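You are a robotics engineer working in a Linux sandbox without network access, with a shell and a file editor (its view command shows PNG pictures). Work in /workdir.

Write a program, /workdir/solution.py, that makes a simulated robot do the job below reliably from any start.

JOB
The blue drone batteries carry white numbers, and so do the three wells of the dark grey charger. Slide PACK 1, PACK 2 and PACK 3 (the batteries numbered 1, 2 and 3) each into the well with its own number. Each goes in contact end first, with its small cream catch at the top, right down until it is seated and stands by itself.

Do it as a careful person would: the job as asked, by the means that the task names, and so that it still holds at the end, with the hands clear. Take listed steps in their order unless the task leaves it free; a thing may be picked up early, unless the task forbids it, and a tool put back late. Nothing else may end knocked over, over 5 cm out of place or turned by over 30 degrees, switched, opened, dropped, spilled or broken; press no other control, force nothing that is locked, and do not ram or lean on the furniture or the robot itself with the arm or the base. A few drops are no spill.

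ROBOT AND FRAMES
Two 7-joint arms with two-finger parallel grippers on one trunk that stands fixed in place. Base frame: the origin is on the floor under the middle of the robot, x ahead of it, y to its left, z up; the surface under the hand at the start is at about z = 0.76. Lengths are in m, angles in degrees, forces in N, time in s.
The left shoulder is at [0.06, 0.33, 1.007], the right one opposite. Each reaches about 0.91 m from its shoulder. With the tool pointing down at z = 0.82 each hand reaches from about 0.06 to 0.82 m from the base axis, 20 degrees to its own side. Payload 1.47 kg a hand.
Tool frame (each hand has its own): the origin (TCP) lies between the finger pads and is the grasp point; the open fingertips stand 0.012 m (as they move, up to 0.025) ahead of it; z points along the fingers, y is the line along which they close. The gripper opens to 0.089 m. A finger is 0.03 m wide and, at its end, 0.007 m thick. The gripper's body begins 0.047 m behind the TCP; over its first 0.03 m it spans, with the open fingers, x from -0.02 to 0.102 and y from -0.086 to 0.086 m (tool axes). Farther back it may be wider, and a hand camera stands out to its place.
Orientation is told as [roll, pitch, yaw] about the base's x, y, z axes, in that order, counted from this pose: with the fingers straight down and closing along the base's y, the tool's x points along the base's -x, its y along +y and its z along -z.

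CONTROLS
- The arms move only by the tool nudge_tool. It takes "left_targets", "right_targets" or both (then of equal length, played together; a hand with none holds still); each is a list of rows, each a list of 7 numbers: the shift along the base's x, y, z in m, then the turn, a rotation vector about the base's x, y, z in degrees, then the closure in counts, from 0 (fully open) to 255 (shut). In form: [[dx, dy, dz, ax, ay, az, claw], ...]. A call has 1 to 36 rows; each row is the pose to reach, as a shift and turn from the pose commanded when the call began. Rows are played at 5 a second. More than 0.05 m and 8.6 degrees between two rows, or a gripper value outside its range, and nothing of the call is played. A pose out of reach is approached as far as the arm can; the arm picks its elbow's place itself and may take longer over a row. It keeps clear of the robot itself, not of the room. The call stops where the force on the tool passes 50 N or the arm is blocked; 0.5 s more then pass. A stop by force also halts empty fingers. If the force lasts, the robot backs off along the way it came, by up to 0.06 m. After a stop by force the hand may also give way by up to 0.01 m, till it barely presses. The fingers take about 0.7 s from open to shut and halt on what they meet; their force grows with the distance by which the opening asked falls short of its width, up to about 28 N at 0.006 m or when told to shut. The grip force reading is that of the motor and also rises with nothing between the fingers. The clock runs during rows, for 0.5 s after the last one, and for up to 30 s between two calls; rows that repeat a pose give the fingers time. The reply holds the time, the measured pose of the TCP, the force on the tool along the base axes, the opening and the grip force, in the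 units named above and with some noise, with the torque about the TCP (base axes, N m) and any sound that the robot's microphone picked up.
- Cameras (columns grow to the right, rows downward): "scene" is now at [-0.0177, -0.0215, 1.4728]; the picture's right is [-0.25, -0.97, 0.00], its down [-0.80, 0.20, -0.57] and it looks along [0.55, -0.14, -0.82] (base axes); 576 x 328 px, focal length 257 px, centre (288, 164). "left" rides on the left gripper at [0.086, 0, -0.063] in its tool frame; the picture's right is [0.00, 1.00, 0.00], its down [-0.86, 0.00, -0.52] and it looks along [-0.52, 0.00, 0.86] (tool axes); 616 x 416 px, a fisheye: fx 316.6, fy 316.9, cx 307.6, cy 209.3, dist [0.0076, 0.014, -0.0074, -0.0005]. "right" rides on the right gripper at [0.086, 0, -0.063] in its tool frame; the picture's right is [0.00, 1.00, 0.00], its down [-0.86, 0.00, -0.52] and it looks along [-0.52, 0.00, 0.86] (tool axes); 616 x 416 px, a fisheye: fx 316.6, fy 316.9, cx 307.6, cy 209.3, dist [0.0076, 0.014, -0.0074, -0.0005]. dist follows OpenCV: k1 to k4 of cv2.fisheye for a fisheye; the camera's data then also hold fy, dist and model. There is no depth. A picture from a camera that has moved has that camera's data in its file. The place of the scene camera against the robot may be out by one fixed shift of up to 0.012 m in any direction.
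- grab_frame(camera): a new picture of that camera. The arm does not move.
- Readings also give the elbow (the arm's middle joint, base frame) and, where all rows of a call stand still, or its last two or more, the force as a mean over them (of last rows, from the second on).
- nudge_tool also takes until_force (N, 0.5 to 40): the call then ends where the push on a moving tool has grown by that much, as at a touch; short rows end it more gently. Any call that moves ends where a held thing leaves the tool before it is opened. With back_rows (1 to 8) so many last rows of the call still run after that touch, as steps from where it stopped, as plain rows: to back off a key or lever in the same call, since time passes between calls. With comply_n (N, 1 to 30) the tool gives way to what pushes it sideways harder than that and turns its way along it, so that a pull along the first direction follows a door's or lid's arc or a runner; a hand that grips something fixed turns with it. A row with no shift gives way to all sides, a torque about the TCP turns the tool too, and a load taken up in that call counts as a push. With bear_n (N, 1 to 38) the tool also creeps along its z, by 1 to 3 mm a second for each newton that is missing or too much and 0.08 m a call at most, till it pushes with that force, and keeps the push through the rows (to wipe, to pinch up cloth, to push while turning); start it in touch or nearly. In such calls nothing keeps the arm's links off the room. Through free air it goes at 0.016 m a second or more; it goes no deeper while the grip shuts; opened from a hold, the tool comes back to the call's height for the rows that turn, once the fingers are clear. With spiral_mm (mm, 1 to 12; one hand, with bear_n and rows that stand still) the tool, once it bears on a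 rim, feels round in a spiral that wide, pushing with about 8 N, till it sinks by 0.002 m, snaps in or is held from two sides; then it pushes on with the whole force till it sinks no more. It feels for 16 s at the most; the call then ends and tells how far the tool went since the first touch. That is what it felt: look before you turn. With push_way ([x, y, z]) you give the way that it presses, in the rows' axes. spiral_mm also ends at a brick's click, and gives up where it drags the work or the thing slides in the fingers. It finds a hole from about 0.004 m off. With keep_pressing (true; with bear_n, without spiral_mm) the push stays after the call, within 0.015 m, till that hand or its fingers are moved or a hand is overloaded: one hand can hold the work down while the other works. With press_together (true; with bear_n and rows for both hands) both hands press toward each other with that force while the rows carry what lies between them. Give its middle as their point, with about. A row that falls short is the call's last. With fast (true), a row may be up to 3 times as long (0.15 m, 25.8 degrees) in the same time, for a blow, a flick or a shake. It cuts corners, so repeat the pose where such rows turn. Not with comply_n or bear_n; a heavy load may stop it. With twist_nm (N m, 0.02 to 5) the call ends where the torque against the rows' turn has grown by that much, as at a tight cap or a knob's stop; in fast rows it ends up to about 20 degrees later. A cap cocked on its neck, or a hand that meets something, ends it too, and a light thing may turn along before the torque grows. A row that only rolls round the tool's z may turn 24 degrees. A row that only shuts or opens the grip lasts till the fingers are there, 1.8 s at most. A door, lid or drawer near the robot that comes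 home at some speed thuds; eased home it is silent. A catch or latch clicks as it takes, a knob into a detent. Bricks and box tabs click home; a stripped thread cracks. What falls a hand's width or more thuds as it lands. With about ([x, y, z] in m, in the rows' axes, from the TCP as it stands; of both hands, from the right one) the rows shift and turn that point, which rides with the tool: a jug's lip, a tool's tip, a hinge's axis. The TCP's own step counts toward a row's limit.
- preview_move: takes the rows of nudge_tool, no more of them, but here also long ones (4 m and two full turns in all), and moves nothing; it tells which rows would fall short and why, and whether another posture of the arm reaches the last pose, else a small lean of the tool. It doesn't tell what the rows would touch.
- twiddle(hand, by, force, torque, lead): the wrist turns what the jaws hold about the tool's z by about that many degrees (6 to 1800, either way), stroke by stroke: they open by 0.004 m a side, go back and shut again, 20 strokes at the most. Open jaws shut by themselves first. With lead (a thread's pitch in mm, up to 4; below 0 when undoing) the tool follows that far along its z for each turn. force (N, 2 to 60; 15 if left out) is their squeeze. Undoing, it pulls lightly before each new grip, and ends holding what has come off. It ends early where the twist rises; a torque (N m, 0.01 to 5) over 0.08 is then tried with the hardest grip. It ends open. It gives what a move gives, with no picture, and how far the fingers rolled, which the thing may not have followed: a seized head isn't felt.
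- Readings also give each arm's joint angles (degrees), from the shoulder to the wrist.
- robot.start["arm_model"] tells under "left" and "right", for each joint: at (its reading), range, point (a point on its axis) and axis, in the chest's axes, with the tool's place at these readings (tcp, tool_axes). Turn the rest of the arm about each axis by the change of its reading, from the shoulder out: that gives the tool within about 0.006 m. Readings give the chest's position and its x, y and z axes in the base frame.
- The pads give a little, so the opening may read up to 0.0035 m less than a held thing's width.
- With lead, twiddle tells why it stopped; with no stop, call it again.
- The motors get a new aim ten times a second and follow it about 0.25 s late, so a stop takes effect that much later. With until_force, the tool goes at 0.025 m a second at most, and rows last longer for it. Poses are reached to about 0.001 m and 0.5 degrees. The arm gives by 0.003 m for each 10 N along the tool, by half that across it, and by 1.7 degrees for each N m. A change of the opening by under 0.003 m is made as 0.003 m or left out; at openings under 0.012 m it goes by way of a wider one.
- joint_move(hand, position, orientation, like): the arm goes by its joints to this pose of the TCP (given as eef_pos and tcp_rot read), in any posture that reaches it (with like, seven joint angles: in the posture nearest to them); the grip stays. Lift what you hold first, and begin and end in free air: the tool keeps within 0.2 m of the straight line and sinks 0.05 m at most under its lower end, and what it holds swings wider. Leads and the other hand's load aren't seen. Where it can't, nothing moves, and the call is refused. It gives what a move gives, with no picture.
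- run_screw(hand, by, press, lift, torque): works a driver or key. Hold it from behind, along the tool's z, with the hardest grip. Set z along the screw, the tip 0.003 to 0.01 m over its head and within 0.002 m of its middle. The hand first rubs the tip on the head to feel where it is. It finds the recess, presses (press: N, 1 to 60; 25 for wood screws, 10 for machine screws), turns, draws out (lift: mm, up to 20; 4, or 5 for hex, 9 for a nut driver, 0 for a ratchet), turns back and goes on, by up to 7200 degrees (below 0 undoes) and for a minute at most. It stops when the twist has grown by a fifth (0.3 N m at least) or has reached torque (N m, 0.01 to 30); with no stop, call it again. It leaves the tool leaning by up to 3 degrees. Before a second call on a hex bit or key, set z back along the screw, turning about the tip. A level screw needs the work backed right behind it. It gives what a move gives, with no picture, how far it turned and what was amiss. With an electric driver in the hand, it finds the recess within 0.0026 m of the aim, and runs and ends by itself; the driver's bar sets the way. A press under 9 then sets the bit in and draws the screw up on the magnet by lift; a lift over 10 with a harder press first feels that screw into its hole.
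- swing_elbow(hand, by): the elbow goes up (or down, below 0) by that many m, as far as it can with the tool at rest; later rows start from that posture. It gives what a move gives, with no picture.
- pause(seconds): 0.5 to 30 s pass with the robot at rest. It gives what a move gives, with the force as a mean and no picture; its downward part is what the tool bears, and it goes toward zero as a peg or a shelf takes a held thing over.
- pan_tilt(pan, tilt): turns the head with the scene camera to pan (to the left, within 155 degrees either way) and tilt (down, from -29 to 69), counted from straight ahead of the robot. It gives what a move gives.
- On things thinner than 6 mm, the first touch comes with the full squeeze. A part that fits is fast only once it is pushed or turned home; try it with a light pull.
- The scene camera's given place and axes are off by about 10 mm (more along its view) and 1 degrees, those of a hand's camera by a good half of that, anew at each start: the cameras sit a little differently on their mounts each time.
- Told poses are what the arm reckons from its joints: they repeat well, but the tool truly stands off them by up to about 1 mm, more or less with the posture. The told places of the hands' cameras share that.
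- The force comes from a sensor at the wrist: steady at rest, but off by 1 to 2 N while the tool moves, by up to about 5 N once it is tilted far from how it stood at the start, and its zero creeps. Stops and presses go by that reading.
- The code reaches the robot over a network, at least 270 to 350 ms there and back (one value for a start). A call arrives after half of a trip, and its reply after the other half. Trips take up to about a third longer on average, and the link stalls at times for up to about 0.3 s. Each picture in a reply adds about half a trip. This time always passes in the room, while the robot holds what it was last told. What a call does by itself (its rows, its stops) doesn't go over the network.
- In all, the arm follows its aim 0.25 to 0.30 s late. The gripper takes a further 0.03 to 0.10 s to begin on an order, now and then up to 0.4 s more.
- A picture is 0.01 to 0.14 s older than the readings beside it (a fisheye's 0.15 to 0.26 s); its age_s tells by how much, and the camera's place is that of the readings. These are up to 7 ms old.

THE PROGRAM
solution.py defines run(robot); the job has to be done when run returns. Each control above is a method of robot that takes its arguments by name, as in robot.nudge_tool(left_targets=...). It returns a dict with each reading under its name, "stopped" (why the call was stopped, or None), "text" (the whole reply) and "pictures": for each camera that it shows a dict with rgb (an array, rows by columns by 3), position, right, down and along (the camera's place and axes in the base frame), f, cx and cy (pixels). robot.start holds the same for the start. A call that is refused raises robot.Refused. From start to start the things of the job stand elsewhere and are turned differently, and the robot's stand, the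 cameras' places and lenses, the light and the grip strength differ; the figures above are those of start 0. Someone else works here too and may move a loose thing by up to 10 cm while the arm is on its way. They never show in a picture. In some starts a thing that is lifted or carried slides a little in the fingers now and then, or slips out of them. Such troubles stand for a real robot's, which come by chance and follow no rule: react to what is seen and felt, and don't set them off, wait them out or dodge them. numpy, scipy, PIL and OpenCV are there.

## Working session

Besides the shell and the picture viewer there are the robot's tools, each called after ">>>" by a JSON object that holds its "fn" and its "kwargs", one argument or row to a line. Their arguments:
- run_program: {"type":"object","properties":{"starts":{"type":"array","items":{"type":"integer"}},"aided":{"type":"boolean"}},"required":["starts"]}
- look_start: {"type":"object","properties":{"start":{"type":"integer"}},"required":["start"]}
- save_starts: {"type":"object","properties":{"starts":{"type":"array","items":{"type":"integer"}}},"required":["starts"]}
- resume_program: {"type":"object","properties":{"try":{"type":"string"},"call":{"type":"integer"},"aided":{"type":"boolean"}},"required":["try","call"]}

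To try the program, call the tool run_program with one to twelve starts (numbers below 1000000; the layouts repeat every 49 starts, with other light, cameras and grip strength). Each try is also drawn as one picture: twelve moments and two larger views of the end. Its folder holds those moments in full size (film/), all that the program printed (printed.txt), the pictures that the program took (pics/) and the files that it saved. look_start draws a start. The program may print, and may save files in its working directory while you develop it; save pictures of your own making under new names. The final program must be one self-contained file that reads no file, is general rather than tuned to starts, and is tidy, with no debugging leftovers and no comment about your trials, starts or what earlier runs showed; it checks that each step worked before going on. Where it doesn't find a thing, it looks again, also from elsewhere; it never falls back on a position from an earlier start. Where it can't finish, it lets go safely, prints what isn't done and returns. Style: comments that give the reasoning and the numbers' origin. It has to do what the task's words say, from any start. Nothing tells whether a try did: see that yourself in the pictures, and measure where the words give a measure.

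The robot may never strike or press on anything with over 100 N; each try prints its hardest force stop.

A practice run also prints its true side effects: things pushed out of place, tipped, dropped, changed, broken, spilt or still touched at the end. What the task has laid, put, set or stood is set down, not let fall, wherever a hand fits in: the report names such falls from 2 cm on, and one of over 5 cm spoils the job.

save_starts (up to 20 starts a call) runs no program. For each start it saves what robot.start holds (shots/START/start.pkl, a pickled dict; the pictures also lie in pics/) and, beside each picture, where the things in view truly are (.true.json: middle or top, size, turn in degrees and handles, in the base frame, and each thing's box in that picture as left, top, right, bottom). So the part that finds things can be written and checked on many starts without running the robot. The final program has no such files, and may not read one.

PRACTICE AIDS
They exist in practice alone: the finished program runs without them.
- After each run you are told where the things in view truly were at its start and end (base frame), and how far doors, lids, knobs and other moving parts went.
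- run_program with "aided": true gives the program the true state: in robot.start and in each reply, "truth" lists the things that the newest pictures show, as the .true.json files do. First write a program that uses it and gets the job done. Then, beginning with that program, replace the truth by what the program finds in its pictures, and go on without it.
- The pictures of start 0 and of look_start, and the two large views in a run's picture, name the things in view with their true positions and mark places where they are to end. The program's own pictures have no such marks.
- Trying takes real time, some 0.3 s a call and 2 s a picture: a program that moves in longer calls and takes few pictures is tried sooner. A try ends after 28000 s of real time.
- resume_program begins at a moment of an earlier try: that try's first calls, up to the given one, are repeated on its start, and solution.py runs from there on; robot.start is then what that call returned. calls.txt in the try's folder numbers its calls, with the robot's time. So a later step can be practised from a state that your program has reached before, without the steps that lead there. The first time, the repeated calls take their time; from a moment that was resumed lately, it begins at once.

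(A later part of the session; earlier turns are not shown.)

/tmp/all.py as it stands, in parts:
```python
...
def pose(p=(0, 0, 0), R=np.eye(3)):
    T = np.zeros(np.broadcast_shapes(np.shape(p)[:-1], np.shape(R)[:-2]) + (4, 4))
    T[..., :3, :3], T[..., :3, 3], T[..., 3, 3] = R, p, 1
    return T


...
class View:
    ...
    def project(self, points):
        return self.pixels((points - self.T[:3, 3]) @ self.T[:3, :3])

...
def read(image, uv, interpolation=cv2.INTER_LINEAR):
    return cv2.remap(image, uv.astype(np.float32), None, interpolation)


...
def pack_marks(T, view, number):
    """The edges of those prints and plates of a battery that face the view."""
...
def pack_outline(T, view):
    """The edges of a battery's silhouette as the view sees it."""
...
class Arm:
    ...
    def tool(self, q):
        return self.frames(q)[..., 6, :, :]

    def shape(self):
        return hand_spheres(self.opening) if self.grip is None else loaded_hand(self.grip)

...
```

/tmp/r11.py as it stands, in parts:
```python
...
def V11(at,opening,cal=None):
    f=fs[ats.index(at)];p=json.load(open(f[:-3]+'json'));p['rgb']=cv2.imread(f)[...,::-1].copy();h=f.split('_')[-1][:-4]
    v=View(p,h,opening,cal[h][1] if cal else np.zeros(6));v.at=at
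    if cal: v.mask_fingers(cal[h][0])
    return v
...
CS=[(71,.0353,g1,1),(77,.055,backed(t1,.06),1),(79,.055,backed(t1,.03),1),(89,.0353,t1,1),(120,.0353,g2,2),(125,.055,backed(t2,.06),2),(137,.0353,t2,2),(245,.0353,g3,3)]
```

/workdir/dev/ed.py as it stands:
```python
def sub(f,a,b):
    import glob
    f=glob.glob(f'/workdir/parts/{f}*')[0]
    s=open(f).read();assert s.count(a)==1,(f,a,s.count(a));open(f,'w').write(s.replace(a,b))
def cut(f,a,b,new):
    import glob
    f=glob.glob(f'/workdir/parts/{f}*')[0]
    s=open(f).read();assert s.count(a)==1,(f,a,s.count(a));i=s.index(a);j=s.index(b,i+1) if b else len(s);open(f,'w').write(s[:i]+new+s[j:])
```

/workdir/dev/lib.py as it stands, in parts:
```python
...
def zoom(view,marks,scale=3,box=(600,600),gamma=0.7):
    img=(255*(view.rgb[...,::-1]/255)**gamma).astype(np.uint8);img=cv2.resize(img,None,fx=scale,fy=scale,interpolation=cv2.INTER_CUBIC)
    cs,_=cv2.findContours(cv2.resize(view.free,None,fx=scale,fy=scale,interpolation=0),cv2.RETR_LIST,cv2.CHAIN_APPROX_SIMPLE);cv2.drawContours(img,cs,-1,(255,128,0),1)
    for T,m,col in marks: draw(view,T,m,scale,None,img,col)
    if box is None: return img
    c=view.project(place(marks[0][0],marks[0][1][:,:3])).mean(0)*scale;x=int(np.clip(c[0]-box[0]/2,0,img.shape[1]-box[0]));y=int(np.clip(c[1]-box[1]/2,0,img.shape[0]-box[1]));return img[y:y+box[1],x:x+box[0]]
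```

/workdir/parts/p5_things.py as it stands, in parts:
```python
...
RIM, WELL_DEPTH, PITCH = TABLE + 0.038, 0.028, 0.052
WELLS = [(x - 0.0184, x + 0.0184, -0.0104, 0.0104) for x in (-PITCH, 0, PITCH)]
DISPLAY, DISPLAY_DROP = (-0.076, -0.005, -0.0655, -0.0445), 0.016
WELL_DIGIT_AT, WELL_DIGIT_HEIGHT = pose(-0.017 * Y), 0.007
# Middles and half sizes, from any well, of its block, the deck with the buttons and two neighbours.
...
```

```bash
cd /workdir; cat parts/p8* parts/p9*
```

```text
# ---------------------------------------------------------------- grips

PAD = 0.015  # half a finger's width
LEAST_CONTACT = 90  # mm2: a strip 0.003 m high across the pad, or a corner of 0.013 m
HOVER, LOW_HOVER = 0.06, 0.006  # a battery's lower end over the rim: above its neighbours, and just clear
APPROACH = 0.06  # length of the straight move into a grip and out of it
TAKER_PLAY = 0.01  # between battery and pads as the second hand slides on


def ground_under(T):
    """The frame on the table under a lying battery, and the battery's half sizes in it."""
    ground = pose([*T[:2, 3], TABLE], axes(Z, T[:3, 0]))
    return ground, abs(ground[:3, :3].T @ T[:3, :3]) @ PACK


def contact(grips, closing):
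    """The mm2 of a pad that lie on the flat of the battery's side, for a grip or a stack."""
    pad = grid(np.arange(-0.014, PAD, 0.002), [0], fingertip(2 * PACK[closing]) - np.arange(0.001, 0.03, 0.002))
    return 4.0 * np.delete(abs(place(grips, pad)) < PACK - 0.0025, closing, -1).all(-1).sum(-1)


def table_grips(T, relief):
    """Grips from above on a battery lying at T, best first, as (cost, kind, grip, opening).
    Grips of a kind are turned alike. A cost of 1 is about as bad as 1 mm too little room."""
    ground, half = ground_under(T)
    found = []
    for lengthwise in (0, 1):
        width = 2 * half[1 - lengthwise]
        pitch, flip, along, floor = grid(rad(np.arange(-60, 61, 15)), [0, np.pi], np.arange(-0.032, 0.033, 0.004),
                                         [0.0035, 0.006, 0.009, 0.011]).T
        # The fingertip's middle stands at `along`, its lower corner `floor` above the table.
        tips = np.c_[along, 0 * along, floor + PAD * abs(np.sin(pitch))]
        tools = backed(pose(tips, turn(1, pitch) @ turn(2, flip) @ DOWN), fingertip(width))
        tools = pose(R=turn(2, np.pi / 2 * lengthwise)) @ tools
        grips = inv(T) @ ground @ tools
        area = contact(grips, closing_axis(grips[0]))
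        for play, price in ((0.007, 0), (0.004, 0.4), (0.0025, 1.2)):
            spheres = carry(tools, hand_spheres(width + 2 * play, fine=True))
            body = spheres[:, :len(BODY)]
            gap = relief.gap(spheres).min(1) if relief else np.full(len(tools), 0.01)
            cost = (price + 1000 * np.maximum(0, 0.003 - gap) + 100 * np.maximum(0, 0.008 - gap)
                    + np.maximum(0, 240 - area) / 70 + 0.3 * abs(pitch) + 10 * abs(along) + 0.5 * lengthwise)
            for k in np.flatnonzero((area >= LEAST_CONTACT) & ((body[..., 2] - body[..., 3]).min(1) > 0.012) & (cost < 20)):
                found.append((cost[k], (lengthwise, pitch[k], flip[k]), grips[k], width + 2 * play))
    return sorted(found, key=lambda entry: entry[0])


def fit_to_insert(grip):
    """Whether a hand with this grip clears the charger and the batteries beside the well, and
    its camera sees both the battery's face and the rim from high enough to measure them."""
    eye = (grip @ MOUNT)[:3, 3]
    if closing_axis(grip) != 1 or eye[0] < 0 or abs(unit(eye + PACK * X)[2]) < 0.4:
        return False
    spheres = carry(seat(0) @ grip, hand_spheres(span(grip) + 0.007, fine=True))
    for middle, half in CHARGER_BOXES:
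        if (norm(np.maximum(0, abs(spheres[:, :3] - middle) - half), axis=1) - spheres[:, 3]).min() < 0.001:
            return False
    return True


def end_grips():
    """Grips on the sides of the catch end, with their cost: best is the tool in line with the
    battery and the camera on the side of the label, whose print is the easiest to measure."""
    found = []
    for lean, flip in itertools.product(rad(np.arange(-45, 46, 15)), (0, np.pi)):
        # The pads' middle line runs 0.011 m below the top, and the fingertips go 0.014 m past it.
        grip = pose(0.026 * X, turn(1, np.pi / 2 - lean) @ turn(2, flip) @ DOWN)
        grip = backed(grip, fingertip(2 * PACK[1]) - 0.014)
        if fit_to_insert(grip):
            found.append((abs(lean) + 0.4 * (grip[2, 0] > 0), grip))
    return found


def fit_to_pass(given, taken):
    """Whether one hand can slide into the grip `taken` while the other has the grip `given`."""
    giver = carry(given, hand_spheres(span(given) + 0.005, fine=True))
    way = taken @ pose(np.outer([0, -0.02, -0.04], Z))
    taker = carry(way, hand_spheres(span(taken) + 2 * TAKER_PLAY, fine=True)).reshape(3, -1, 4)
    shut = carry(taken, hand_spheres(span(taken), fine=True))
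    return (min(apart(taker, giver).min(), apart(shut, giver)) > 0.005
            and min(apart(taker[:, :len(BODY)], giver).min(), apart(taker, giver[:len(BODY)]).min()) > 0.012)


def resting(grip):
    """How a battery can be set down from a grip: lying if the tool then still points down."""
    lying = min(turn(0, np.pi / 2 * np.arange(4)), key=lambda R: (R @ grip[:3, 2])[2])
    R = lying if (lying @ grip[:3, 2])[2] < -0.4 else seat(0)[:3, :3]
    return pose([0, 0, TABLE + abs(R[2]) @ PACK], R)

# ---------------------------------------------------------------- the job

NUMBERS = (1, 2, 3)
PASSING, RELAYING = 1.5, 6  # what a hand-over and a stop on the table add to a plan's cost
CLOSE = (0.18, 0.23, 0.29)  # camera heights from which a digit spans 10 px or more


class Job(Rig):
    def __init__(self, robot):
        super().__init__(robot)
        self.packs, self.charger, self.wells, self.seated = [], None, None, set()
        self.dropped = None  # number and place of a battery that left a hand
        self.bumps = []  # tool poses on the way to which a finger met something
        self.surveys = 0

    # ------------------------------------------------------------ finding things

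    def filled(self):
        return [self.wells[number] for number in self.seated]

    def take_stock(self):
        """Survey the table, each time from other stations, and note what lies on it."""
        views = self.survey(np.array([(0, 0, 0), (0.06, 0.07, -0.02), (-0.04, -0.07, 0.02)])[self.surveys % 3])
        if not self.surveys:
            cameras = calibrate(views)
            for arm in self.arms:
                arm.mount, arm.error = cameras[arm.hand]
        self.surveys += 1
        self.chart(views)
        self.packs = find_packs(views, range(4) if self.dropped else (0,))
        self.charger = find_charger(views, self.filled())

    def check_charger(self, arms):
        """Measure the charger from close by, and read its wells if that has not been done."""
        for heights in (CLOSE, CLOSE[1:], (0.35,)) if self.charger is not None else ():
            views, _ = self.inspect(self.charger @ pose(-0.02 * Y), heights, arms)
            found = find_charger(views, self.filled())
            if found is not None:
                self.charger = level(found)
                self.wells = self.wells or read_wells(views, found)
                if self.wells:
                    return views
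        self.charger = None
        raise Setback("the charger or its numbers cannot be made out")

    def find(self, number):
        """Look closely at the likeliest batteries until this one is seen. Returns its pose and
        the relief round it."""
        for _ in range(8):
            spots = [p for p in self.packs if p.number == number or (p.number is None and p.looks < 2)]
            if not spots:
                break
            spot = max(spots, key=lambda p: (p.number == number, -p.looks, p.lead(number)))
            # A second look is from higher up, which also shows a battery that has been moved.
            views, depths = self.inspect(ground_under(spot.T)[0] @ pose(2 * PACK * Z), CLOSE[min(spot.looks, 2):], self.arms)
            spot.looks += 1
            if spot.looks >= 2:
                self.packs.remove(spot)
            for pack in find_packs(views, range(4) if self.dropped else (0,)):
                self.enter(pack, spot)
                if pack.number == number and distance(pack.T, spot.T) < 0.05:
                    return pack, Relief(depths, *ground_under(pack.T))
        self.packs = None
        raise Setback(f"battery {number} is not where it was looked for")

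    def enter(self, pack, spot):
        """Put a battery seen from close by on the list, in place of what was known of it."""
        best = max(pack.digits, key=pack.digits.get)
        if pack.digits[best] > 0.7 and pack.lead(best) > 0.07:
            pack.number = best
        elif self.dropped and pack.T[2, 2] < 0.5:
            pack.number = self.dropped[0]  # only one that has fallen can have turned over
        same = [p for p in self.packs + [spot] if distance(p.T, pack.T) < 0.02]
        pack.number = pack.number or next((p.number for p in same if p.number), None)
        pack.looks = 0 if pack.number else max((p.looks for p in same), default=0)
        self.packs = [p for p in self.packs if p not in same and (p.number is None or p.number != pack.number)] + [pack]

    def find_dropped(self):
        """See whether a battery that left the hand stands in its well; else note where to look."""
        number, where = self.dropped
        if norm(where[:2] - self.charger[:2, 3]) < 0.15:
            views = self.check_charger(self.arms)
            if stands_in(views, self.charger @ seat(self.wells[number]), number):
                return self.note_seated(number)
        spot = Pack(pose([*where[:2], TABLE + PACK[2]]), 0, [])
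        spot.number, spot.looks = number, 1
        self.packs.append(spot)

    # ------------------------------------------------------------ planning

    def insertions(self, arm, grip, number):
        """Postures over a well from which the arm can insert with this grip."""
        T = self.charger @ seat(self.wells[number]) @ grip
        return self.reach(arm, [raised(T, WELL_DEPTH + HOVER), raised(T, WELL_DEPTH), T]) if fit_to_insert(grip) else []

    def takings(self, arm, number):
        """The grips in which the arm could take a battery over and insert it, best first."""
        found = [(price + options[0][0], grip) for price, grip in end_grips()
                 for options in [self.insertions(arm, grip, number)] if options]
        return sorted(found, key=lambda entry: entry[0])

    def plan_pick(self, T, relief, number, takings):
        """The cheapest way to pick up a battery at T and bring it home, or None."""
        best, reaches, finishes = None, {}, {}
        for price, kind, grip, opening in table_grips(T, relief):
            if best and price > best.cost:
                break
            tool = T @ grip
            price += 4 * sum(distance(tool, b) < 0.01 and norm(offset(tool, b)[1]) < rad(20) for b in self.bumps)
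            for arm in self.arms:
                key = arm, kind, round(grip[0, 3] / 0.008)
                if key not in reaches:
                    reaches[key] = self.reach(arm, [raised(tool, APPROACH), tool])
                if not reaches[key] or (best and price + reaches[key][0][0] > best.cost):
                    continue
                if key not in finishes:
                    direct = [cost for cost, _ in self.insertions(arm, grip, number)[:1]]
                    passed = (PASSING + cost for cost, taken in takings[self.other(arm)] if fit_to_pass(grip, taken))
                    finishes[key] = min(direct + [next(passed, RELAYING), RELAYING])
                cost = price + reaches[key][0][0] + finishes[key]
                if not best or cost < best.cost:
                    best = SimpleNamespace(cost=cost, arm=arm, grip=grip, opening=opening, finish=finishes[key])
        return best

    def plan_meeting(self, giver, taken, number):
        """A place in the air where both hands can hold the battery: low, over bare table and
        near its way to the well. Returns the cost and the postures of giver and taker, or None."""
        taker, count = self.other(giver), 30000
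        places = pose(self.random.uniform([0.3, -0.45, TABLE + 0.07], [0.85, 0.45, TABLE + 0.28], (count, 3)),
                      Rotation.from_quat(self.random.normal(size=(count, 4))).as_matrix())
        for arm, grip in ((giver, giver.grip), (taker, taken)):
            tools = places @ grip
            places = places[(arm.stretch(tools) < 0.66) & (arm.stretch(tools) > 0.25) & (tools[:, 2, 2] < 0.2)
                            & (tools[:, 1, 2] * arm.side < 0.4)]
        for grip in (giver.grip, backed(giver.grip, APPROACH), taken, backed(taken, APPROACH)):
            places = places[self.space.gap(carry(places @ grip, hand_spheres(0.05))).min(1) > MARGIN]
        at = places[:, :3, 3]
        prices = (10 * (at[:, 2] - TABLE) + 25 * np.maximum(0, 0.08 - self.space.bare(at))
                  + norm(at - giver.T[:3, 3], axis=1) + norm(at - self.charger[:3, 3], axis=1))
        found = []
        for k in np.argsort(prices)[:400]:
            if len(found) > 12:
                break
            give, take = places[k] @ giver.grip, places[k] @ taken
            giving = self.reach(giver, [give, backed(give, APPROACH)])
            taking = self.reach(taker, [backed(take, APPROACH), take]) if giving else []
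            for (a, p), (b, q) in itertools.product(giving[:9:3], taking[:9:3]):
                one, two = giver.spheres(p, BODY), taker.spheres(taker.follow(q[None], take)[0][0], BODY)
                if min(apart(one[:len(LINKS)], two), apart(one, two[:len(LINKS)])) > 0.035:
                    found.append((prices[k] + a + b, p, q))
                    break
        return min(found, key=lambda entry: entry[0], default=None)

    # ------------------------------------------------------------ handling

    def pick(self, number):
        pack, relief = self.find(number)
        plan = self.plan_pick(pack.T, relief, number, {arm: self.takings(arm, number) for arm in self.arms})
        if plan is None:
            raise Setback(f"no hand can get at battery {number}")
        arm, tool = plan.arm, pack.T @ plan.grip
        self.work_at(arm, self.reach(arm, [raised(tool, APPROACH), tool]))
        self.set_opening(arm, plan.opening)
        # Someone may have moved it meanwhile; this picture also takes out the arm's own error.
        view = self.look(arm)
        T, share = fit_lying([view], pack.T, 10)
        if share < 0.5 or distance(T, pack.T) > 0.006 or norm(offset(T, pack.T)[1]) > rad(5):
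            raise Setback(f"battery {number} no longer lies as it did")
        tool = arm.T @ inv(view.tool) @ T @ plan.grip
        self.slide(arm, raised(tool, 0.03))
        if not self.slide(arm, tool, 0.002, until_force=4):
            self.slide(arm, raised(arm.T, 0.0015))  # off whatever a finger has landed on
        grip = inv(T) @ raised(T @ plan.grip, arm.T[2, 3] - tool[2, 3])
        if contact(grip, closing_axis(grip)) < LEAST_CONTACT or not self.grasp(arm, grip):
            self.bumps.append(pack.T @ plan.grip)
            self.set_opening(arm, plan.opening)
        else:
            self.packs.remove(pack)
            self.dropped = None
        self.slide(arm, raised(arm.T, APPROACH), 0.01)
        if arm.grip is None:
            raise Setback(f"the fingers did not get round battery {number}")

    def measure_grip(self, arm, number):
        """A battery may slide in the fingers: see how it sits now. Returns the view."""
        view = self.look(arm)
        held = fit_held(view, view.tool @ inv(arm.grip), closing_axis(arm.grip), number)
        if held is not None:
            arm.grip = inv(held) @ view.tool
        return view

    def hand_over(self, giver, number):
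        """Pass the battery to the other hand. Returns False if there is no way to."""
        taker = self.other(giver)
        fitting = [grip for _, grip in self.takings(taker, number) if fit_to_pass(giver.grip, grip)]
        plans = [(plan, grip) for grip in fitting[:3] for plan in [self.plan_meeting(giver, grip, number)] if plan]
        if not plans:
            return False
        (_, giving, taking), taken = plans[0]
        planned = giver.grip
        self.work_at(giver, [(0, giving)])
        self.measure_grip(giver, number)
        if not fit_to_pass(giver.grip, taken):
            raise Setback("the battery has slid too far for the other hand's grip")
        self.slide(giver, giver.T @ inv(planned) @ giver.grip)
        self.set_opening(taker, span(taken) + 2 * TAKER_PLAY)
        self.go(taker, [(0, taking)])
        held = giver.T @ inv(giver.grip)
        for back in (0.03, 0):  # the nearer the camera, the better it measures
            view = self.look(taker)
            seen = fit_held(view, held, closing_axis(giver.grip), number)
            held = held if seen is None else seen
            if not self.slide(taker, backed(taker.T @ inv(view.tool) @ held @ taken, back), 0.004, until_force=5):
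                break
        else:
            if self.grasp(taker, taken):
                self.release(giver, 0.005)
                self.slide(giver, backed(giver.T, APPROACH))
                return True
        self.set_opening(taker, span(taken) + 2 * TAKER_PLAY)
        self.slide(taker, backed(taker.T, APPROACH))
        raise Setback("the second hand did not get hold of the battery")

    def lay_down(self, arm, number, for_good=False):
        """Set the battery down on bare table; unless for good, where it can best be taken again."""
        takings = {} if for_good else {a: self.takings(a, number) for a in self.arms}
        spots = self.space.centres[::Space.SHAPE[2]]
        spots = self.random.permutation(spots[self.space.bare(spots) >= min(0.065, self.space.clearing.max())])
        prices = 2 * norm(spots - arm.T[:3, 3], axis=1) + 30 * np.maximum(0, 0.1 - self.space.bare(spots))
        found = []
        for k in np.argsort(prices + self.random.uniform(0, 1.5, len(spots)))[:300]:
            T = pose([*spots[k, :2], 0], turn(2, self.random.uniform(0, 2 * np.pi))) @ resting(arm.grip)
            options = self.reach(arm, [raised(T @ arm.grip, APPROACH), T @ arm.grip])
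            if options:
                plan = None if for_good else self.plan_pick(T, None, number, takings)
                found.append((prices[k] + options[0][0] + (plan.cost if plan else 20), T, options))
                if len(found) >= 15:
                    break
        if not found:
            raise Setback("no room to set the battery down")
        _, T, options = min(found, key=lambda entry: entry[0])
        self.work_at(arm, options)
        self.measure_grip(arm, number)
        tool = T @ arm.grip
        self.slide(arm, raised(tool, 0.012), 0.01)
        self.slide(arm, raised(tool, -0.004), 0.0015, until_force=3)
        self.release(arm, 0.005)
        self.slide(arm, raised(arm.T, APPROACH))
        self.space.stamp(corners(T))
        self.space.update()
        pack = Pack(T, 1, [])
        pack.number = number
        self.packs = (self.packs or []) + [pack]

    def aim(self, arm, number):
        """The tool's pose with the battery seated, from one picture that shows both it and the
        charger, so that the errors of the camera's and the arm's places drop out."""
        view = self.measure_grip(arm, number)
        clear = view.without([corners(view.tool @ inv(arm.grip))])
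        charger, share = fit_charger([clear], self.charger, self.filled(), 10, self.wells)
        if share < 0.5:
            return None
        self.charger = level(charger)
        return arm.T @ inv(view.tool) @ charger @ seat(self.wells[number]) @ arm.grip

    def insert(self, arm, number, options):
        self.work_at(arm, options)
        for attempt in range(3):
            for _ in range(5):
                home = self.aim(arm, number)
                if home is None:
                    self.slide(arm, pose([*arm.T[:2, 3], max(arm.T[2, 3], arm.tool(options[0][1])[2, 3])], arm.T[:3, :3]))
                    self.check_charger([arm])
                    raise Setback("the charger no longer stands as it did")
                # The battery's lower end has 0.0009 m of play in the well.
                end = inv(arm.grip) @ pose(-PACK * X)
                miss = norm((home @ end - arm.T @ end)[:2, 3])
                height = (arm.T @ end - home @ end)[2, 3] - WELL_DEPTH
                if miss < 0.0005 and height < LOW_HOVER + 0.002:
                    break
                self.slide(arm, raised(home, WELL_DEPTH + (max(height, LOW_HOVER) if miss > 0.006 else LOW_HOVER)), 0.01)
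            if self.lower(arm, home, attempt):
                break
            self.slide(arm, raised(home, WELL_DEPTH + LOW_HOVER), 0.005)
        else:
            self.slide(arm, raised(home, WELL_DEPTH + HOVER))
            raise Setback(f"battery {number} does not go into its well")
        self.release(arm)
        self.slide(arm, raised(arm.T, APPROACH), 0.01)
        if not stands_in([self.look(arm)], self.charger @ seat(self.wells[number]), number):
            self.slide(arm, raised(arm.T, WELL_DEPTH))
            raise Dropped(arm)
        self.note_seated(number)

    def lower(self, arm, home, feel):
        """Slide the battery down until the well's floor stops it. Returns whether it got there."""
        self.slide(arm, raised(home, -0.004), 0.002, until_force=4)
        left = arm.T[2, 3] - home[2, 3]
        if left > WELL_DEPTH - 0.005 and feel:
            self.call(self.robot.nudge_tool, **{arm.hand + "_targets": [[0] * 6 + [arm.claw]] * 2},
                      bear_n=8, spiral_mm=4, push_way=[0, 0, -1])
            left = arm.T[2, 3] - home[2, 3]
        if 0.002 < left < WELL_DEPTH - 0.005:  # it is in, but rubs
            self.slide(arm, raised(arm.T, -left - 0.004), 0.002, until_force=10)
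            left = arm.T[2, 3] - home[2, 3]
        return left < 0.003

    def note_seated(self, number):
        self.seated.add(number)
        self.dropped = None
        self.space.stamp(place(self.charger @ seat(self.wells[number]), grid(*[np.linspace(-1, 1, 9)] * 3) * PACK))
        self.space.update()

    # ------------------------------------------------------------ the course of the job

    def advance(self, number):
        """Do the next thing that brings this battery nearer to its well."""
        arm = self.holder()
        if arm is None:
            if self.packs is None or self.charger is None:
                self.take_stock()
            if self.wells is None:
                self.check_charger(self.arms)
            if self.dropped and self.dropped[1] is not None:
                self.find_dropped()
                self.dropped = self.dropped and (number, None)
            if number not in self.seated:
                self.pick(number)
        elif self.charger is None:
            self.lay_down(arm, number, for_good=True)
        elif options := self.insertions(arm, arm.grip, number):
            self.insert(arm, number, options)
        elif not self.hand_over(arm, number):
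            self.lay_down(arm, number)

    def deliver(self, number):
        setbacks = 0
        for _ in range(16):
            if number in self.seated or setbacks > 5:
                break
            try:
                self.advance(number)
            except Setback as setback:
                print(f"battery {number}: {setback}")
                setbacks += 1
                if isinstance(setback, Dropped):
                    self.dropped = number, setback.arm.T[:3, 3]
        if self.holder():
            self.lay_down(self.holder(), number, for_good=True)

    def work(self):
        for arm in self.arms:  # over everything on the table, before any of it has been seen
            self.slide(arm, raised(arm.T, max(0, TABLE + 0.38 - arm.T[2, 3])), 0.03)
        for number in NUMBERS * 2:  # one that could not be got at may be free once the others are in
            self.deliver(number)
        for arm in self.arms:
            self.park(arm)


def run(robot):
    job = Job(robot)
    try:
        job.work()
    except Setback as setback:
        print(f"stopped: {setback}")
    missing = [number for number in NUMBERS if number not in job.seated]
    print(f"not done: batteries {missing} are not in their wells" if missing else "all three batteries are seated")
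```

```bash
cd /workdir; cat dev/hooks.py dev/lib.py dev/joint.py dev/build.sh; cat /tmp/r11.py; cat /tmp/a8.py
```

```text
# ================================================================ DEV HOOKS
import pickle as _pk, time as _tm, traceback as _tb
np.set_printoptions(precision=4, suppress=True, linewidth=200, legacy="1.25")
_S = SimpleNamespace(t=0.0, log=[], truth=None, job=None)
def _slim(r):
    r = dict(r)
    r["pictures"] = {c: {**p, "rgb": None} for c, p in (r.get("pictures") or {}).items()}
    return r
class _Proxy:
    def __init__(s, robot):
        s._r = robot; s.start = robot.start; s.Refused = robot.Refused; _S.log.append(("start", {}, _slim(robot.start)))
    def __getattr__(s, name):
        def f(**kw):
            try: r = getattr(s._r, name)(**kw)
            except s.Refused as e:
                _S.log.append((name, kw, str(e))); _p("REFUSED", name, str(e)[:200]); raise
            _S.log.append((name, kw, _slim(r))); _S.t = r.get("time", _S.t) or _S.t
            if r.get("truth"): _S.truth = r["truth"]
            if r.get("stopped"): _p("  stop:", name, str(r["stopped"])[:150], [r.get(h + "_wrist_force") for h in ("left", "right")])
            for l in r.get("text", "").split("\n"):
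                if "sound" in l or "heard" in l or "spiral" in l: _p("  text:", l[:200])
            return r
        return f
def _p(*a): print(f"[{len(_S.log) - 1:3d} {_S.t:5.0f}]", *a, flush=True)
def _yaw(T): return round(float(deg(np.arctan2(T[1, 0], T[0, 0]))), 1)
def _g(g): return f"p{(g[:3,3]*1e3).round(1)} z{g[:3,2].round(2)} x{g[:3,0].round(2)}"
def _wrap(owner, name, before=None, after=None):
    old = getattr(owner, name) if not isinstance(owner, dict) else owner[name]
    def new(*a, **k):
        if before: before(*a, **k)
        t = _tm.process_time(); r = old(*a, **k); _S.dt = round(_tm.process_time() - t, 1)
        if after: after(r, *a, **k)
        return r
    if isinstance(owner, dict): owner[name] = new
    else: setattr(owner, name, new)
_G = globals()
def _pk_s(p): b = max(p.digits, key=p.digits.get); return f"({p.T[0,3]:.3f},{p.T[1,3]:.3f},{_yaw(p.T)},up{p.T[2,2]:.0f} s{p.score:.2f} #{b} {p.digits[b]:.2f}+{p.lead(b):.2f})"
_wrap(_G, "find_packs", after=lambda r, *a: _p("packs", *[_pk_s(p) for p in r]))
_wrap(_G, "find_charger", after=lambda r, *a: _p("charger", None if r is None else (r[:3, 3], _yaw(r))))
_wrap(_G, "read_wells", after=lambda r, *a: _p("wells", r))
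_wrap(_G, "calibrate", after=lambda r, *a: _p("calib", *[(h, ((inv(MOUNT) @ m)[:3, 3] * 1e3).round(1), (e[:3] * 1e3).round(1), deg(e[3:]).round(2)) for h, (m, e) in r.items()]))
def _fe(r, *a, **k): _S.share = round(float(r[1]), 2); _S.fit = r[0]
_wrap(_G, "fit_edges", after=_fe)
_wrap(_G, "fit_held", after=lambda r, v, E, *a, **k: _p("  held", v.hand, _S.share, None if r is None else [(x * s).round(1) for x, s in zip(offset(np.eye(4), inv(E) @ r), (1e3, 57.3))]))
_wrap(_G, "stands_in", after=lambda r, v, T, n: _p("  stands", n, r, _S.share, ((inv(T) @ _S.fit)[:3, 3] * 1e3).round(1)))
def _fl(r, views, T, reach):
    if len(views) == 1 and reach == 10: _p("  pregrasp", round(r[1], 2), ((inv(T) @ r[0])[:3, 3] * 1e3).round(1), round(_yaw(inv(T) @ r[0]), 1))
_wrap(_G, "fit_lying", after=_fl)
def _fc(r, views, T, filled, reach, wells=None):
    if wells: _p("  chfit", round(r[1], 2), ((inv(T) @ r[0])[:3, 3] * 1e3).round(1), _yaw(inv(T) @ r[0]))
_wrap(_G, "fit_charger", after=_fc)
_wrap(Rig, "route", after=lambda r, s, arm, goal: (r is None or len(r) > 3 or _S.dt > 1.5) and _p("  route", arm.hand, None if r is None else len(r), _S.dt, "s"))
def _sw(r, s, arm, q, halvings=4):
    if abs(arm.q - q).max() > rad(8): _p("  posture off", arm.hand, deg(arm.q - q).round(), deg(q).round())
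_wrap(Rig, "swing", after=_sw)
_wrap(Rig, "inspect", after=lambda r, s, T, h, arms: _p("inspected", r[0][0].hand, T[:2, 3].round(3), "eye", (r[0][0].T[:3, 3] - T[:3, 3]).round(2), _S.dt, "s"))
_wrap(Rig, "grasp", after=lambda r, s, arm, g: _p("  grasp", arm.hand, r, arm.opening))
def _pp(r, s, T, relief, n, tk):
    if relief: _p("plan", n, r and f"{r.arm.hand} cost {r.cost:.1f} fin {r.finish:.1f} open {r.opening:.4f} {_g(r.grip)} gap {1e3 * relief.gap(carry(inv(ground_under(T)[0]) @ T @ r.grip, hand_spheres(r.opening, True))).min():.1f}", "takings", {a.hand: [round(float(c), 1) for c, _ in t[:2]] for a, t in tk.items()}, _S.dt, "s")
_wrap(Job, "plan_pick", after=_pp)
_wrap(Job, "plan_meeting", after=lambda r, s, g, tk, n: _p("meeting", _g(tk), r and (round(r[0], 1), (g.tool(r[1]) @ inv(g.grip))[:3, 3].round(2)), _S.dt, "s"))
_wrap(Job, "lay_down", after=lambda r, s, *a, **k: _p("laid down", s.packs[-1].T[:2, 3], _yaw(s.packs[-1].T), _S.dt, "s"))
_wrap(Job, "insert", before=lambda s, arm, n, o: _p("insert", n, arm.hand, _g(arm.grip), round(o[0][0], 1)))
_wrap(Job, "lower", after=lambda r, s, arm, home, feel: _p("  lowered", r, ((arm.T - home)[:3, 3] * 1e3).round(1), "F", _S.log[-1][2].get(arm.hand + "_wrist_force")))
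_wrap(Job, "work", before=lambda s: setattr(_S, "job", s))
def _tag(r, s, arm): r.at = len(_S.log) - 1
_wrap(Rig, "look", after=_tag)
def _vs(v): return [_vs(x) for x in v] if isinstance(v, list) else dict(at=v.at, hand=v.hand, opening=v.opening, error=v.error, tool=v.tool, robot=v.robot, free=cv2.imencode(".png", v.free, [cv2.IMWRITE_PNG_COMPRESSION, 6])[1])
_S.cases = []
def _rec(name, only=None):
    def f(r, v, *a, **k):
        if only is None or only(v, *a): _S.cases.append((name, len(_S.log) - 1, _vs(v), copy.deepcopy(a), k, [(p.T, p.score, p.digits) for p in r] if name == "find_packs" else r))
    _wrap(_G, name, after=f)
for _n in ("fit_held", "stands_in", "find_packs", "find_charger", "read_wells"): _rec(_n)
_rec("fit_lying", lambda v, T, reach: len(v) == 1 and reach == 10)
_rec("fit_charger", lambda v, T, f, r, w=None: bool(w))
class _Abort(Exception): pass
_S.setbacks = 0
def _sb(s, *a):
    Exception.__init__(s, *a); _S.setbacks += 1; _p("SETBACK", *a)
    if _S.setbacks > _LIMIT or _S.t > 900: raise _Abort("dev limit")
_LIMIT = 3
Setback.__init__ = _sb
_run = run
def run(robot):
    try: _run(_Proxy(robot))
    except _Abort: _p("ABORTED")
    except Exception: print(_tb.format_exc())
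    finally:
        _p("end")
        if not getattr(robot, "replay", False): _pk.dump(_S.log, open("log.pkl", "wb")); _pk.dump(_S.cases, open("cases.pkl", "wb"))
import sys,glob,pickle,time
sys.path.insert(0,'/workdir/dev')
from mont import mont
_src=''.join(open(f).read() for f in sorted(glob.glob('/workdir/parts/p*.py')))
open('/tmp/all.py','w').write(_src)
exec(compile(_src,'/tmp/all.py','exec'))
np.set_printoptions(precision=4,suppress=True,linewidth=160)
def oldviews(run,tag=None,cal=None):
    L=pickle.load(open(f'/workdir/runs/{run}/log.pkl','rb'));V=[]
    for l in L:
        if l['cam']=='scene' or (tag and l['tag']!=tag): V.append(None);continue
        v=View(l['pic'],l['cam'],l['st'][l['cam']+'_width'],cal[l['cam']][1] if cal else np.zeros(6));v.l=l
        if cal: v.mask_fingers(cal[l['cam']][0])
        V.append(v)
    return [v for v in V if v] if tag else V
def draw(view,T,model,scale=3,box=None,img=None,col=(0,0,255),gamma=0.7):
    if img is None:
        img=(255*(view.rgb[...,::-1]/255)**gamma).astype(np.uint8);img=cv2.resize(img,None,fx=scale,fy=scale,interpolation=cv2.INTER_CUBIC)
    for u in view.project(place(T,model[:,:3])): cv2.circle(img,tuple(int(round(c)) for c in (u+0.5)*scale-0.5),1,col,-1)
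    if box is not None:
        c=view.project(place(T,model[:,:3])).mean(0)*scale;x=int(np.clip(c[0]-box[0]/2,0,img.shape[1]-box[0]));y=int(np.clip(c[1]-box[1]/2,0,img.shape[0]-box[1]));return img[y:y+box[1],x:x+box[0]]
    return img
def rundir(r): return glob.glob(f'/workdir/runs/{int(r):03d}_*')[0] if not isinstance(r,str) else glob.glob(f'/workdir/runs/{r}*')[0]
_LOGS={}
def getlog(r):
    if r not in _LOGS:
        if len(_LOGS)>2: _LOGS.clear()
        _LOGS[r]=L=pickle.load(open(rundir(r)+'/log.pkl','rb'))
        fs=[f for f in sorted(glob.glob(rundir(r)+'/pics/*.png'),key=lambda f:int(f.split('/')[-1].split('_')[0])) if '/000_' not in f]
        gs=[l for l in L if l[0]=='grab_frame']
        for l,f in zip(gs[::-1],fs[::-1]): l[2]['pictures'][l[1]['camera']]['rgb']=f
    return _LOGS[r]
def fat(rep):
    rep=dict(rep);rep['pictures']={c:{**p,'rgb':p['rgb'] and cv2.imread(p['rgb'])[...,::-1].copy()} for c,p in rep['pictures'].items()};return rep
def mkview(r,d):
    if isinstance(d,list): return [mkview(r,x) for x in d]
    rep=fat(getlog(r)[d['at']][2]);v=View(rep['pictures'][d['hand']],d['hand'],d['opening'],d['error']);v.tool=d['tool'];v.robot=d['robot'];v.free=cv2.imdecode(d['free'],0);v.at=d['at'];v.truth=rep.get('truth');return v
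def cases(r,name=None,at=None):
    for c in pickle.load(open(rundir(r)+'/cases.pkl','rb')):
        if (name is None or c[0]==name) and (at is None or c[1] in at): yield SimpleNamespace(name=c[0],at=c[1],v=mkview(r,c[2]),a=c[3],k=c[4],r=c[5],run=r)
def pic(r,at):
    return list(fat(getlog(r)[at][2])['pictures'].values())[0]['rgb'][...,::-1]
class Stop(BaseException): pass
class Replay:
    replay=True
    class Refused(Exception): pass
    def __init__(s,r,until=1e9): s.L=getlog(r);s.i=0;s.start=fat(s.L[0][2]);s.until=until
    def __getattr__(s,name):
        def f(**kw):
            s.i+=1
            if s.i>s.until or s.i>=len(s.L): raise Stop()
            n,k,rep=s.L[s.i]
            if n!=name: print('DIVERGED',s.i,n,name);raise Stop()
            if isinstance(rep,str): raise s.Refused(rep)
            return fat(rep)
        return f
def replay(r,until=1e9,quiet=True,pre=None):
    """Run the run's own program against its log; returns its globals (job in ['_S'].job)."""
    import io,contextlib
    src=open(rundir(r)+'/solution.py').read().split('# ================================================================ DEV HOOKS')[0]+open('/workdir/dev/hooks.py').read()
    G={};open('/tmp/rep.py','w').write(src);exec(compile(src,'/tmp/rep.py','exec'),G);G['_LIMIT']=99
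    if pre: pre(G)
    with contextlib.redirect_stdout(io.StringIO()) if quiet else contextlib.nullcontext():
        try: G['run'](Replay(r,until))
        except Stop: pass
    return G
def zoom(view,marks,scale=3,box=(600,600),gamma=0.7):
    img=(255*(view.rgb[...,::-1]/255)**gamma).astype(np.uint8);img=cv2.resize(img,None,fx=scale,fy=scale,interpolation=cv2.INTER_CUBIC)
    cs,_=cv2.findContours(cv2.resize(view.free,None,fx=scale,fy=scale,interpolation=0),cv2.RETR_LIST,cv2.CHAIN_APPROX_SIMPLE);cv2.drawContours(img,cs,-1,(255,128,0),1)
    for T,m,col in marks: draw(view,T,m,scale,None,img,col)
    if box is None: return img
    c=view.project(place(marks[0][0],marks[0][1][:,:3])).mean(0)*scale;x=int(np.clip(c[0]-box[0]/2,0,img.shape[1]-box[0]));y=int(np.clip(c[1]-box[1]/2,0,img.shape[0]-box[1]));return img[y:y+box[1],x:x+box[0]]
from scipy.optimize import least_squares
def measure(view,image,T,model,width):
    along=np.arange(-np.ceil(2*width)-1,np.ceil(2*width)+1.1,0.5)
    uv=view.project(place(T,model[:,:3]))
    across,tangent=(unit(view.project(place(T,model[:,:3]+1e-4*w))-uv) for w in(model[:,3:6],model[:,6:9]))
    across=unit(across-tangent*(across*tangent).sum(1,keepdims=True));ray=uv[:,None]+across[:,None]*along[:,None]
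    fall=-ndimage.gaussian_filter1d(read(image,ray,cv2.INTER_CUBIC),1.2,axis=1,order=1)
    best=(fall*np.exp(-0.5*(along/width)**2))[:,1:-1].argmax(1)+1
    a,b,c=(fall[np.arange(len(uv)),best+k] for k in(-1,0,1));peak=along[best]+np.clip(0.25*(c-a)/np.maximum(2*b-a-c,1e-6),-.5,.5)
    seen=(read(view.free,ray,cv2.INTER_NEAREST)[:,abs(along)<2.1]>0).all(1)
    return uv+peak[:,None]*across,across,seen*np.clip(b/2.5,0,1)**2
def joint(items,P,free,sights,widths=(3,2,2,1.5,1.5,1.5),psig=3):
    """items: [view,T,spread,info]; sights(P,view,T0,info)->[(image,edges)] with fixed point counts for fixed T0"""
    P=dict(P);P0=dict(P);T0=[it[1] for it in items];xs=[np.zeros(7) for it in items]
    for w in widths:
        H=np.eye(len(free))/psig**2;g=np.array([(P[k]-P0[k]) for k in free])/psig**2;back=[];rms=[]
        for it,T00,x in zip(items,T0,xs):
            v,_,spread,info=it;T=T00@step(x[:6]);S=sights(P,v,T,info,P)
            M=[measure(v,im,T,e,w) for im,e in S];tgt,ac,wt=(np.concatenate(c) for c in zip(*M))
            def res(Pp,xx,S=None):
                E=np.concatenate([e for _,e in (S or sights(Pp,v,T,info,P))]);return ((v.project(place(T00@step(xx[:6]),E[:,:3]))-tgt)*ac).sum(1)+xx[6]
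            r=res(P,x,S);Jx=np.array([(res(P,x+1e-5*e,S)-r)/1e-5 for e in np.eye(7)]).T;Jp=np.array([(res({**P,k:P[k]+1e-3},x)-r)/1e-3 for k in free]).T
            W=wt/(1+(r/(0.4*w))**2)**2/0.7**2;pr=np.diag(1/np.r_[spread,.3].clip(1e-7)**2)
            A=Jx.T@(W[:,None]*Jx)+pr;B=Jx.T@(W[:,None]*Jp);gx=Jx.T@(W*r)+pr@x
            H+=Jp.T@(W[:,None]*Jp)-B.T@np.linalg.solve(A,B);g+=Jp.T@(W*r)-B.T@np.linalg.solve(A,gx);back.append((A,B,gx));rms.append(np.average(abs(r)<.8,weights=wt+1e-9))
        d=-np.linalg.solve(H,g)
        for k,dd in zip(free,d): P[k]+=dd
        for x,(A,B,gx) in zip(xs,back): x-=np.linalg.solve(A,gx+B@d)
    for it,T00,x in zip(items,T0,xs): it[1]=T00@step(x[:6])
    sd=np.sqrt(np.diag(inv(H)));print(', '.join(f'{k} {P[k]:.2f}±{s:.2f}' for k,s in zip(free,sd)));print(np.round(rms,2));print('grow',np.round([x[6] for x in xs],1));return P
#!/bin/bash
cd /workdir; cat parts/p*.py > solution.py; [ "$1" = final ] || cat dev/hooks.py >> solution.py; python -m py_compile solution.py && wc -l solution.py
exec(open('/workdir/dev/lib.py').read())
import json
d='/workdir/runs/011_start16'
ats=[int(l.split()[0]) for l in open(d+'/calls.txt') if 'grab' in l];fs=[f for f in sorted(glob.glob(d+'/pics/*.png')) if '/000_' not in f]
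ats=[a+(a>=85) for a in ats]
def V11(at,opening,cal=None):
    f=fs[ats.index(at)];p=json.load(open(f[:-3]+'json'));p['rgb']=cv2.imread(f)[...,::-1].copy();h=f.split('_')[-1][:-4]
    v=View(p,h,opening,cal[h][1] if cal else np.zeros(6));v.at=at
    if cal: v.mask_fingers(cal[h][0])
    return v
import os
if not os.path.exists('/tmp/cal11.pkl'): pickle.dump(calibrate([V11(a,0.0888) for a in ats[:16]]),open('/tmp/cal11.pkl','wb'))
cal=pickle.load(open('/tmp/cal11.pkl','rb'))
def Gp(p,z,x): return pose(np.array(p)/1e3,axes(np.array(z,float),np.array(x,float)))
g1=Gp([-28,0,18.4],[0,0,-1],[-1,0,0]);t1=Gp([36.4,0,0],[-1,0,0],[0,0,-1]);g2=Gp([-16,0,23.9],[0,0,-1],[-1,0,0]);t2=Gp([36.1,0,2.7],[-.966,0,-.259],[-.259,0,.966]);g3=Gp([29.2,0,20.1],[-.866,0,-.5],[-.5,0,.866])
CS=[(71,.0353,g1,1),(77,.055,backed(t1,.06),1),(79,.055,backed(t1,.03),1),(89,.0353,t1,1),(120,.0353,g2,2),(125,.055,backed(t2,.06),2),(137,.0353,t2,2),(245,.0353,g3,3)]
exec(open('/tmp/r11.py').read());exec(open('/workdir/dev/joint.py').read())
C=pickle.load(open('/tmp/C.pkl','rb'));A=oldviews('008_start0',None,C['006_start0'][0])
P=dict(w=18.4,h=10.4,dx0=-76,dx1=-5,dy0=-63,dy1=-42,dz=-16,ny=-17,nh=7,nz=0,nx=0)
def sights(P,v,T,info,_):
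    p={k:x/1e3 for k,x in P.items()}
    e=[rectangle(x-p['w'],x+p['w'],-p['h'],p['h'],0,-1) for x in(-PITCH,0,PITCH)]+[rectangle(p['dx0'],p['dx1'],p['dy0'],p['dy1'],p['dz'],-1)]
    for n,x in zip((1,2,3),(-PITCH,0,PITCH)):
        d=digit_edges(n,np.eye(4),.007);d[:,:3]=d[:,:3]*p['nh']/.007+[x+p['nx'],p['ny'],p['nz']];e.append(d)
    return [(v.grey,np.concatenate(e))]
items=[];W={1:-PITCH,2:0,3:PITCH};CHARGER_EDGES=np.concatenate([rectangle(*w,0,-1) for w in WELLS])
t3=Gp([36.4,0,-7.7],[-1,0,0],[0,0,-1])
for at,fl,g in[(50,[],None),(52,[],None),(54,[],None),(89,[],t1),(93,[],t1),(95,[],t1),(100,[-PITCH],None),(135,[-PITCH],t2),(137,[-PITCH],t2),(141,[-PITCH],t2),(145,[-PITCH],t2),(243,[-PITCH],g3),(247,[-PITCH],g3),(313,[-PITCH],None),(7,[],t1),(8,[],t1),(9,[],t1)]:
    v=V11(at,.0353,cal) if at>20 else A[at];T0=pose([.5400,.0695,RIM],turn(2,rad(90)))
    if g is not None: v=v.without([corners(v.tool@inv(g))])
    T,s=fit_charger([v],T0,fl,10,W);v=v.without([corners(T@seat(x)) for x in fl]);items.append([v,T,[.01]*3+[rad(.3)]*2+[.1],at])
P=joint(items,P,list(P),sights,(5,4,3,2,2,1.5,1.5,1.5,1.5))
for v,T,_,at in items: print(at,v.hand,T[:3,3],deg(offset(pose(R=turn(2,rad(90))),T)[1]).round(2))
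```

```bash
cd /workdir; cat > /tmp/b1.py <<'E'
exec(open('/workdir/dev/ed.py').read())
sub('p5','WELLS = [(x - 0.0184, x + 0.0184, -0.0104, 0.0104)','WELLS = [(x - 0.0188, x + 0.0188, -0.0107, 0.0107)')
sub('p5','(-0.076, -0.005, -0.0655, -0.0445), 0.016','(-0.076, -0.004, -0.063, -0.041), 0.016')
sub('p5','pose(-0.017 * Y), 0.007','pose(-0.017 * Y), 0.0065')
E
python /tmp/b1.py; cat > /tmp/b2.py <<'E'
exec(open('/tmp/r11.py').read())
out=[]
for at,op,g,n in CS:
    v=V11(at,op,cal);E=v.tool@inv(g)
    out.append(zoom(v,[(E,pack_marks(E,v,n)[:1] if len(pack_marks(E,v,n)) else pack_outline(E,v)[:1],(0,0,255))],2,(480,480)))
    img=(255*(v.rgb[...,::-1]/255)**0.7).astype(np.uint8);img=cv2.resize(img,None,fx=2,fy=2,interpolation=cv2.INTER_CUBIC)
    c=v.project(E[None,:3,3])[0]*2;x=int(np.clip(c[0]-240,0,img.shape[1]-480));y=int(np.clip(c[1]-240,0,img.shape[0]-480));out[-1]=img[y:y+480,x:x+480]
cv2.imwrite('/workdir/v/a.png',np.vstack([np.hstack(out[:4]),np.hstack(out[4:])]))
E
python /tmp/b2.py; cat dev/mont.py; ls runs; cat shots/0/pics/*scene*.true.json | head -c 2500
```

```text
import sys, cv2, numpy as np
def mont(files, cols, out, scale=1.0, labels=None):
    ims=[cv2.imread(f) if isinstance(f,str) else f for f in files]
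    ims=[cv2.resize(i,None,fx=scale,fy=scale,interpolation=cv2.INTER_CUBIC if scale>1 else cv2.INTER_AREA) for i in ims]
    h=max(i.shape[0] for i in ims); w=max(i.shape[1] for i in ims)
    rows=(len(ims)+cols-1)//cols
    M=np.zeros((rows*h,cols*w,3),np.uint8)
    for k,i in enumerate(ims):
        M[(k//cols)*h:(k//cols)*h+i.shape[0],(k%cols)*w:(k%cols)*w+i.shape[1]]=i
        if labels: cv2.putText(M,str(labels[k]),((k%cols)*w+3,(k//cols)*h+14),0,0.45,(0,255,255),1)
    cv2.imwrite(out,M)
if __name__=='__main__':
    import os
    mont(sys.argv[4:],int(sys.argv[2]),sys.argv[1],float(sys.argv[3]),[f[-28:] for f in sys.argv[4:]])
004_start1
005_start0
006_start0
007_start0
008_start0
009_start0
010_start16
011_start16
{"time_s": 0.0, "things": [{"name": "drone battery", "centre": [0.696, 0.089, 0.769], "size": [0.074, 0.035, 0.019], "yaw": 135.0, "tilt": 0, "foot_top_z": [0.76, 0.779], "box": [201, 111, 222, 130]}, {"name": "right charger well", "top": [0.54, 0.122, 0.77], "size": [0.038, 0.021], "yaw": 90.0}, {"name": "drone battery", "centre": [0.424, -0.456, 0.769], "size": [0.074, 0.035, 0.019], "yaw": 178.0, "tilt": 0, "foot_top_z": [0.76, 0.779], "box": [372, 137, 391, 158]}, {"name": "middle charger well", "top": [0.54, 0.07, 0.77], "size": [0.038, 0.021], "yaw": 90.0}, {"name": "drone battery", "centre": [0.646, -0.264, 0.769], "size": [0.074, 0.035, 0.019], "yaw": 2.0, "tilt": 0, "foot_top_z": [0.76, 0.779], "box": [301, 103, 316, 122]}, {"name": "left charger well", "top": [0.54, 0.018, 0.77], "size": [0.038, 0.021], "yaw": 90.0}, {"name": "spray bottle trigger", "centre": [0.446, 0.184, 0.985], "handles": [[0.447, 0.177, 0.98]], "moves": "turns", "axis": [0.98, 0.17, 0.0], "pivot": [0.446, 0.188, 1.008], "now": -0.0, "shut_open": [0.0, 20.0], "box": [153, 133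, 165, 146]}, {"name": "spray bottle", "centre": [0.44, 0.22, 0.895], "size": [0.111, 0.058, 0.27], "yaw": 100.0, "tilt": 0, "foot_top_z": [0.76, 1.03], "box": [119, 122, 193, 199]}, {"name": "battery charger plug", "centre": [0.427, 0.06, 0.818], "size": [0.036, 0.04, 0.043], "yaw": 90.0, "tilt": 90, "foot_top_z": [0.798, 0.838]}, {"name": "battery charger cord", "centre": [0.471, 0.106, 0.766], "corners": [[0.432, 0.064, 0.768], [0.443, 0.059, 0.763], [0.53, 0.156, 0.768], [0.53, 0.156, 0.768]], "top_z": 0.788}, {"name": "pencil", "centre": [0.477, 0.314, 0.849], "size": [0.172, 0.008, 0.008], "yaw": 151.0, "tilt": 83, "foot_top_z": [0.763, 0.935], "box": [116, 147, 143, 187]}, {"name": "battery charger", "centre": [0.568, 0.07, 0.779], "size": [0.17, 0.107, 0.038], "yaw": 90.0, "tilt": 0, "foot_top_z": [0.76, 0.798], "box": [193, 128, 248, 164]}, {"name": "STORE button", "centre": [0.597, 0.13, 0.784], "handles": [[0.597, 0.13, 0.785]], "moves": "slides", "axis": [0.0, 0.0, -1.0], "now": -0.0, "shut_open": [0.0, 0.002]}, {"name": "CHARGE button", "centre": [0.597, 0.092, 0.784], "handles": [[0.597, 0.092, 0.785]], "moves": "slides", "axis": [0.0, 0.0, -1.0], "now": -0.0, "shut_open": [0.0, 0.002]}, {"name": "pen", "centre": [0.425, 0.316, 0.835], "size": [0.142, 0.012, 0.01], "yaw": 28.0, "tilt": 91, "foot_top_z": [0.763, 0.906], "box": [118, 176, 142, 197]}, {"name": "marker pen", "centre": [0.447, 0.
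```

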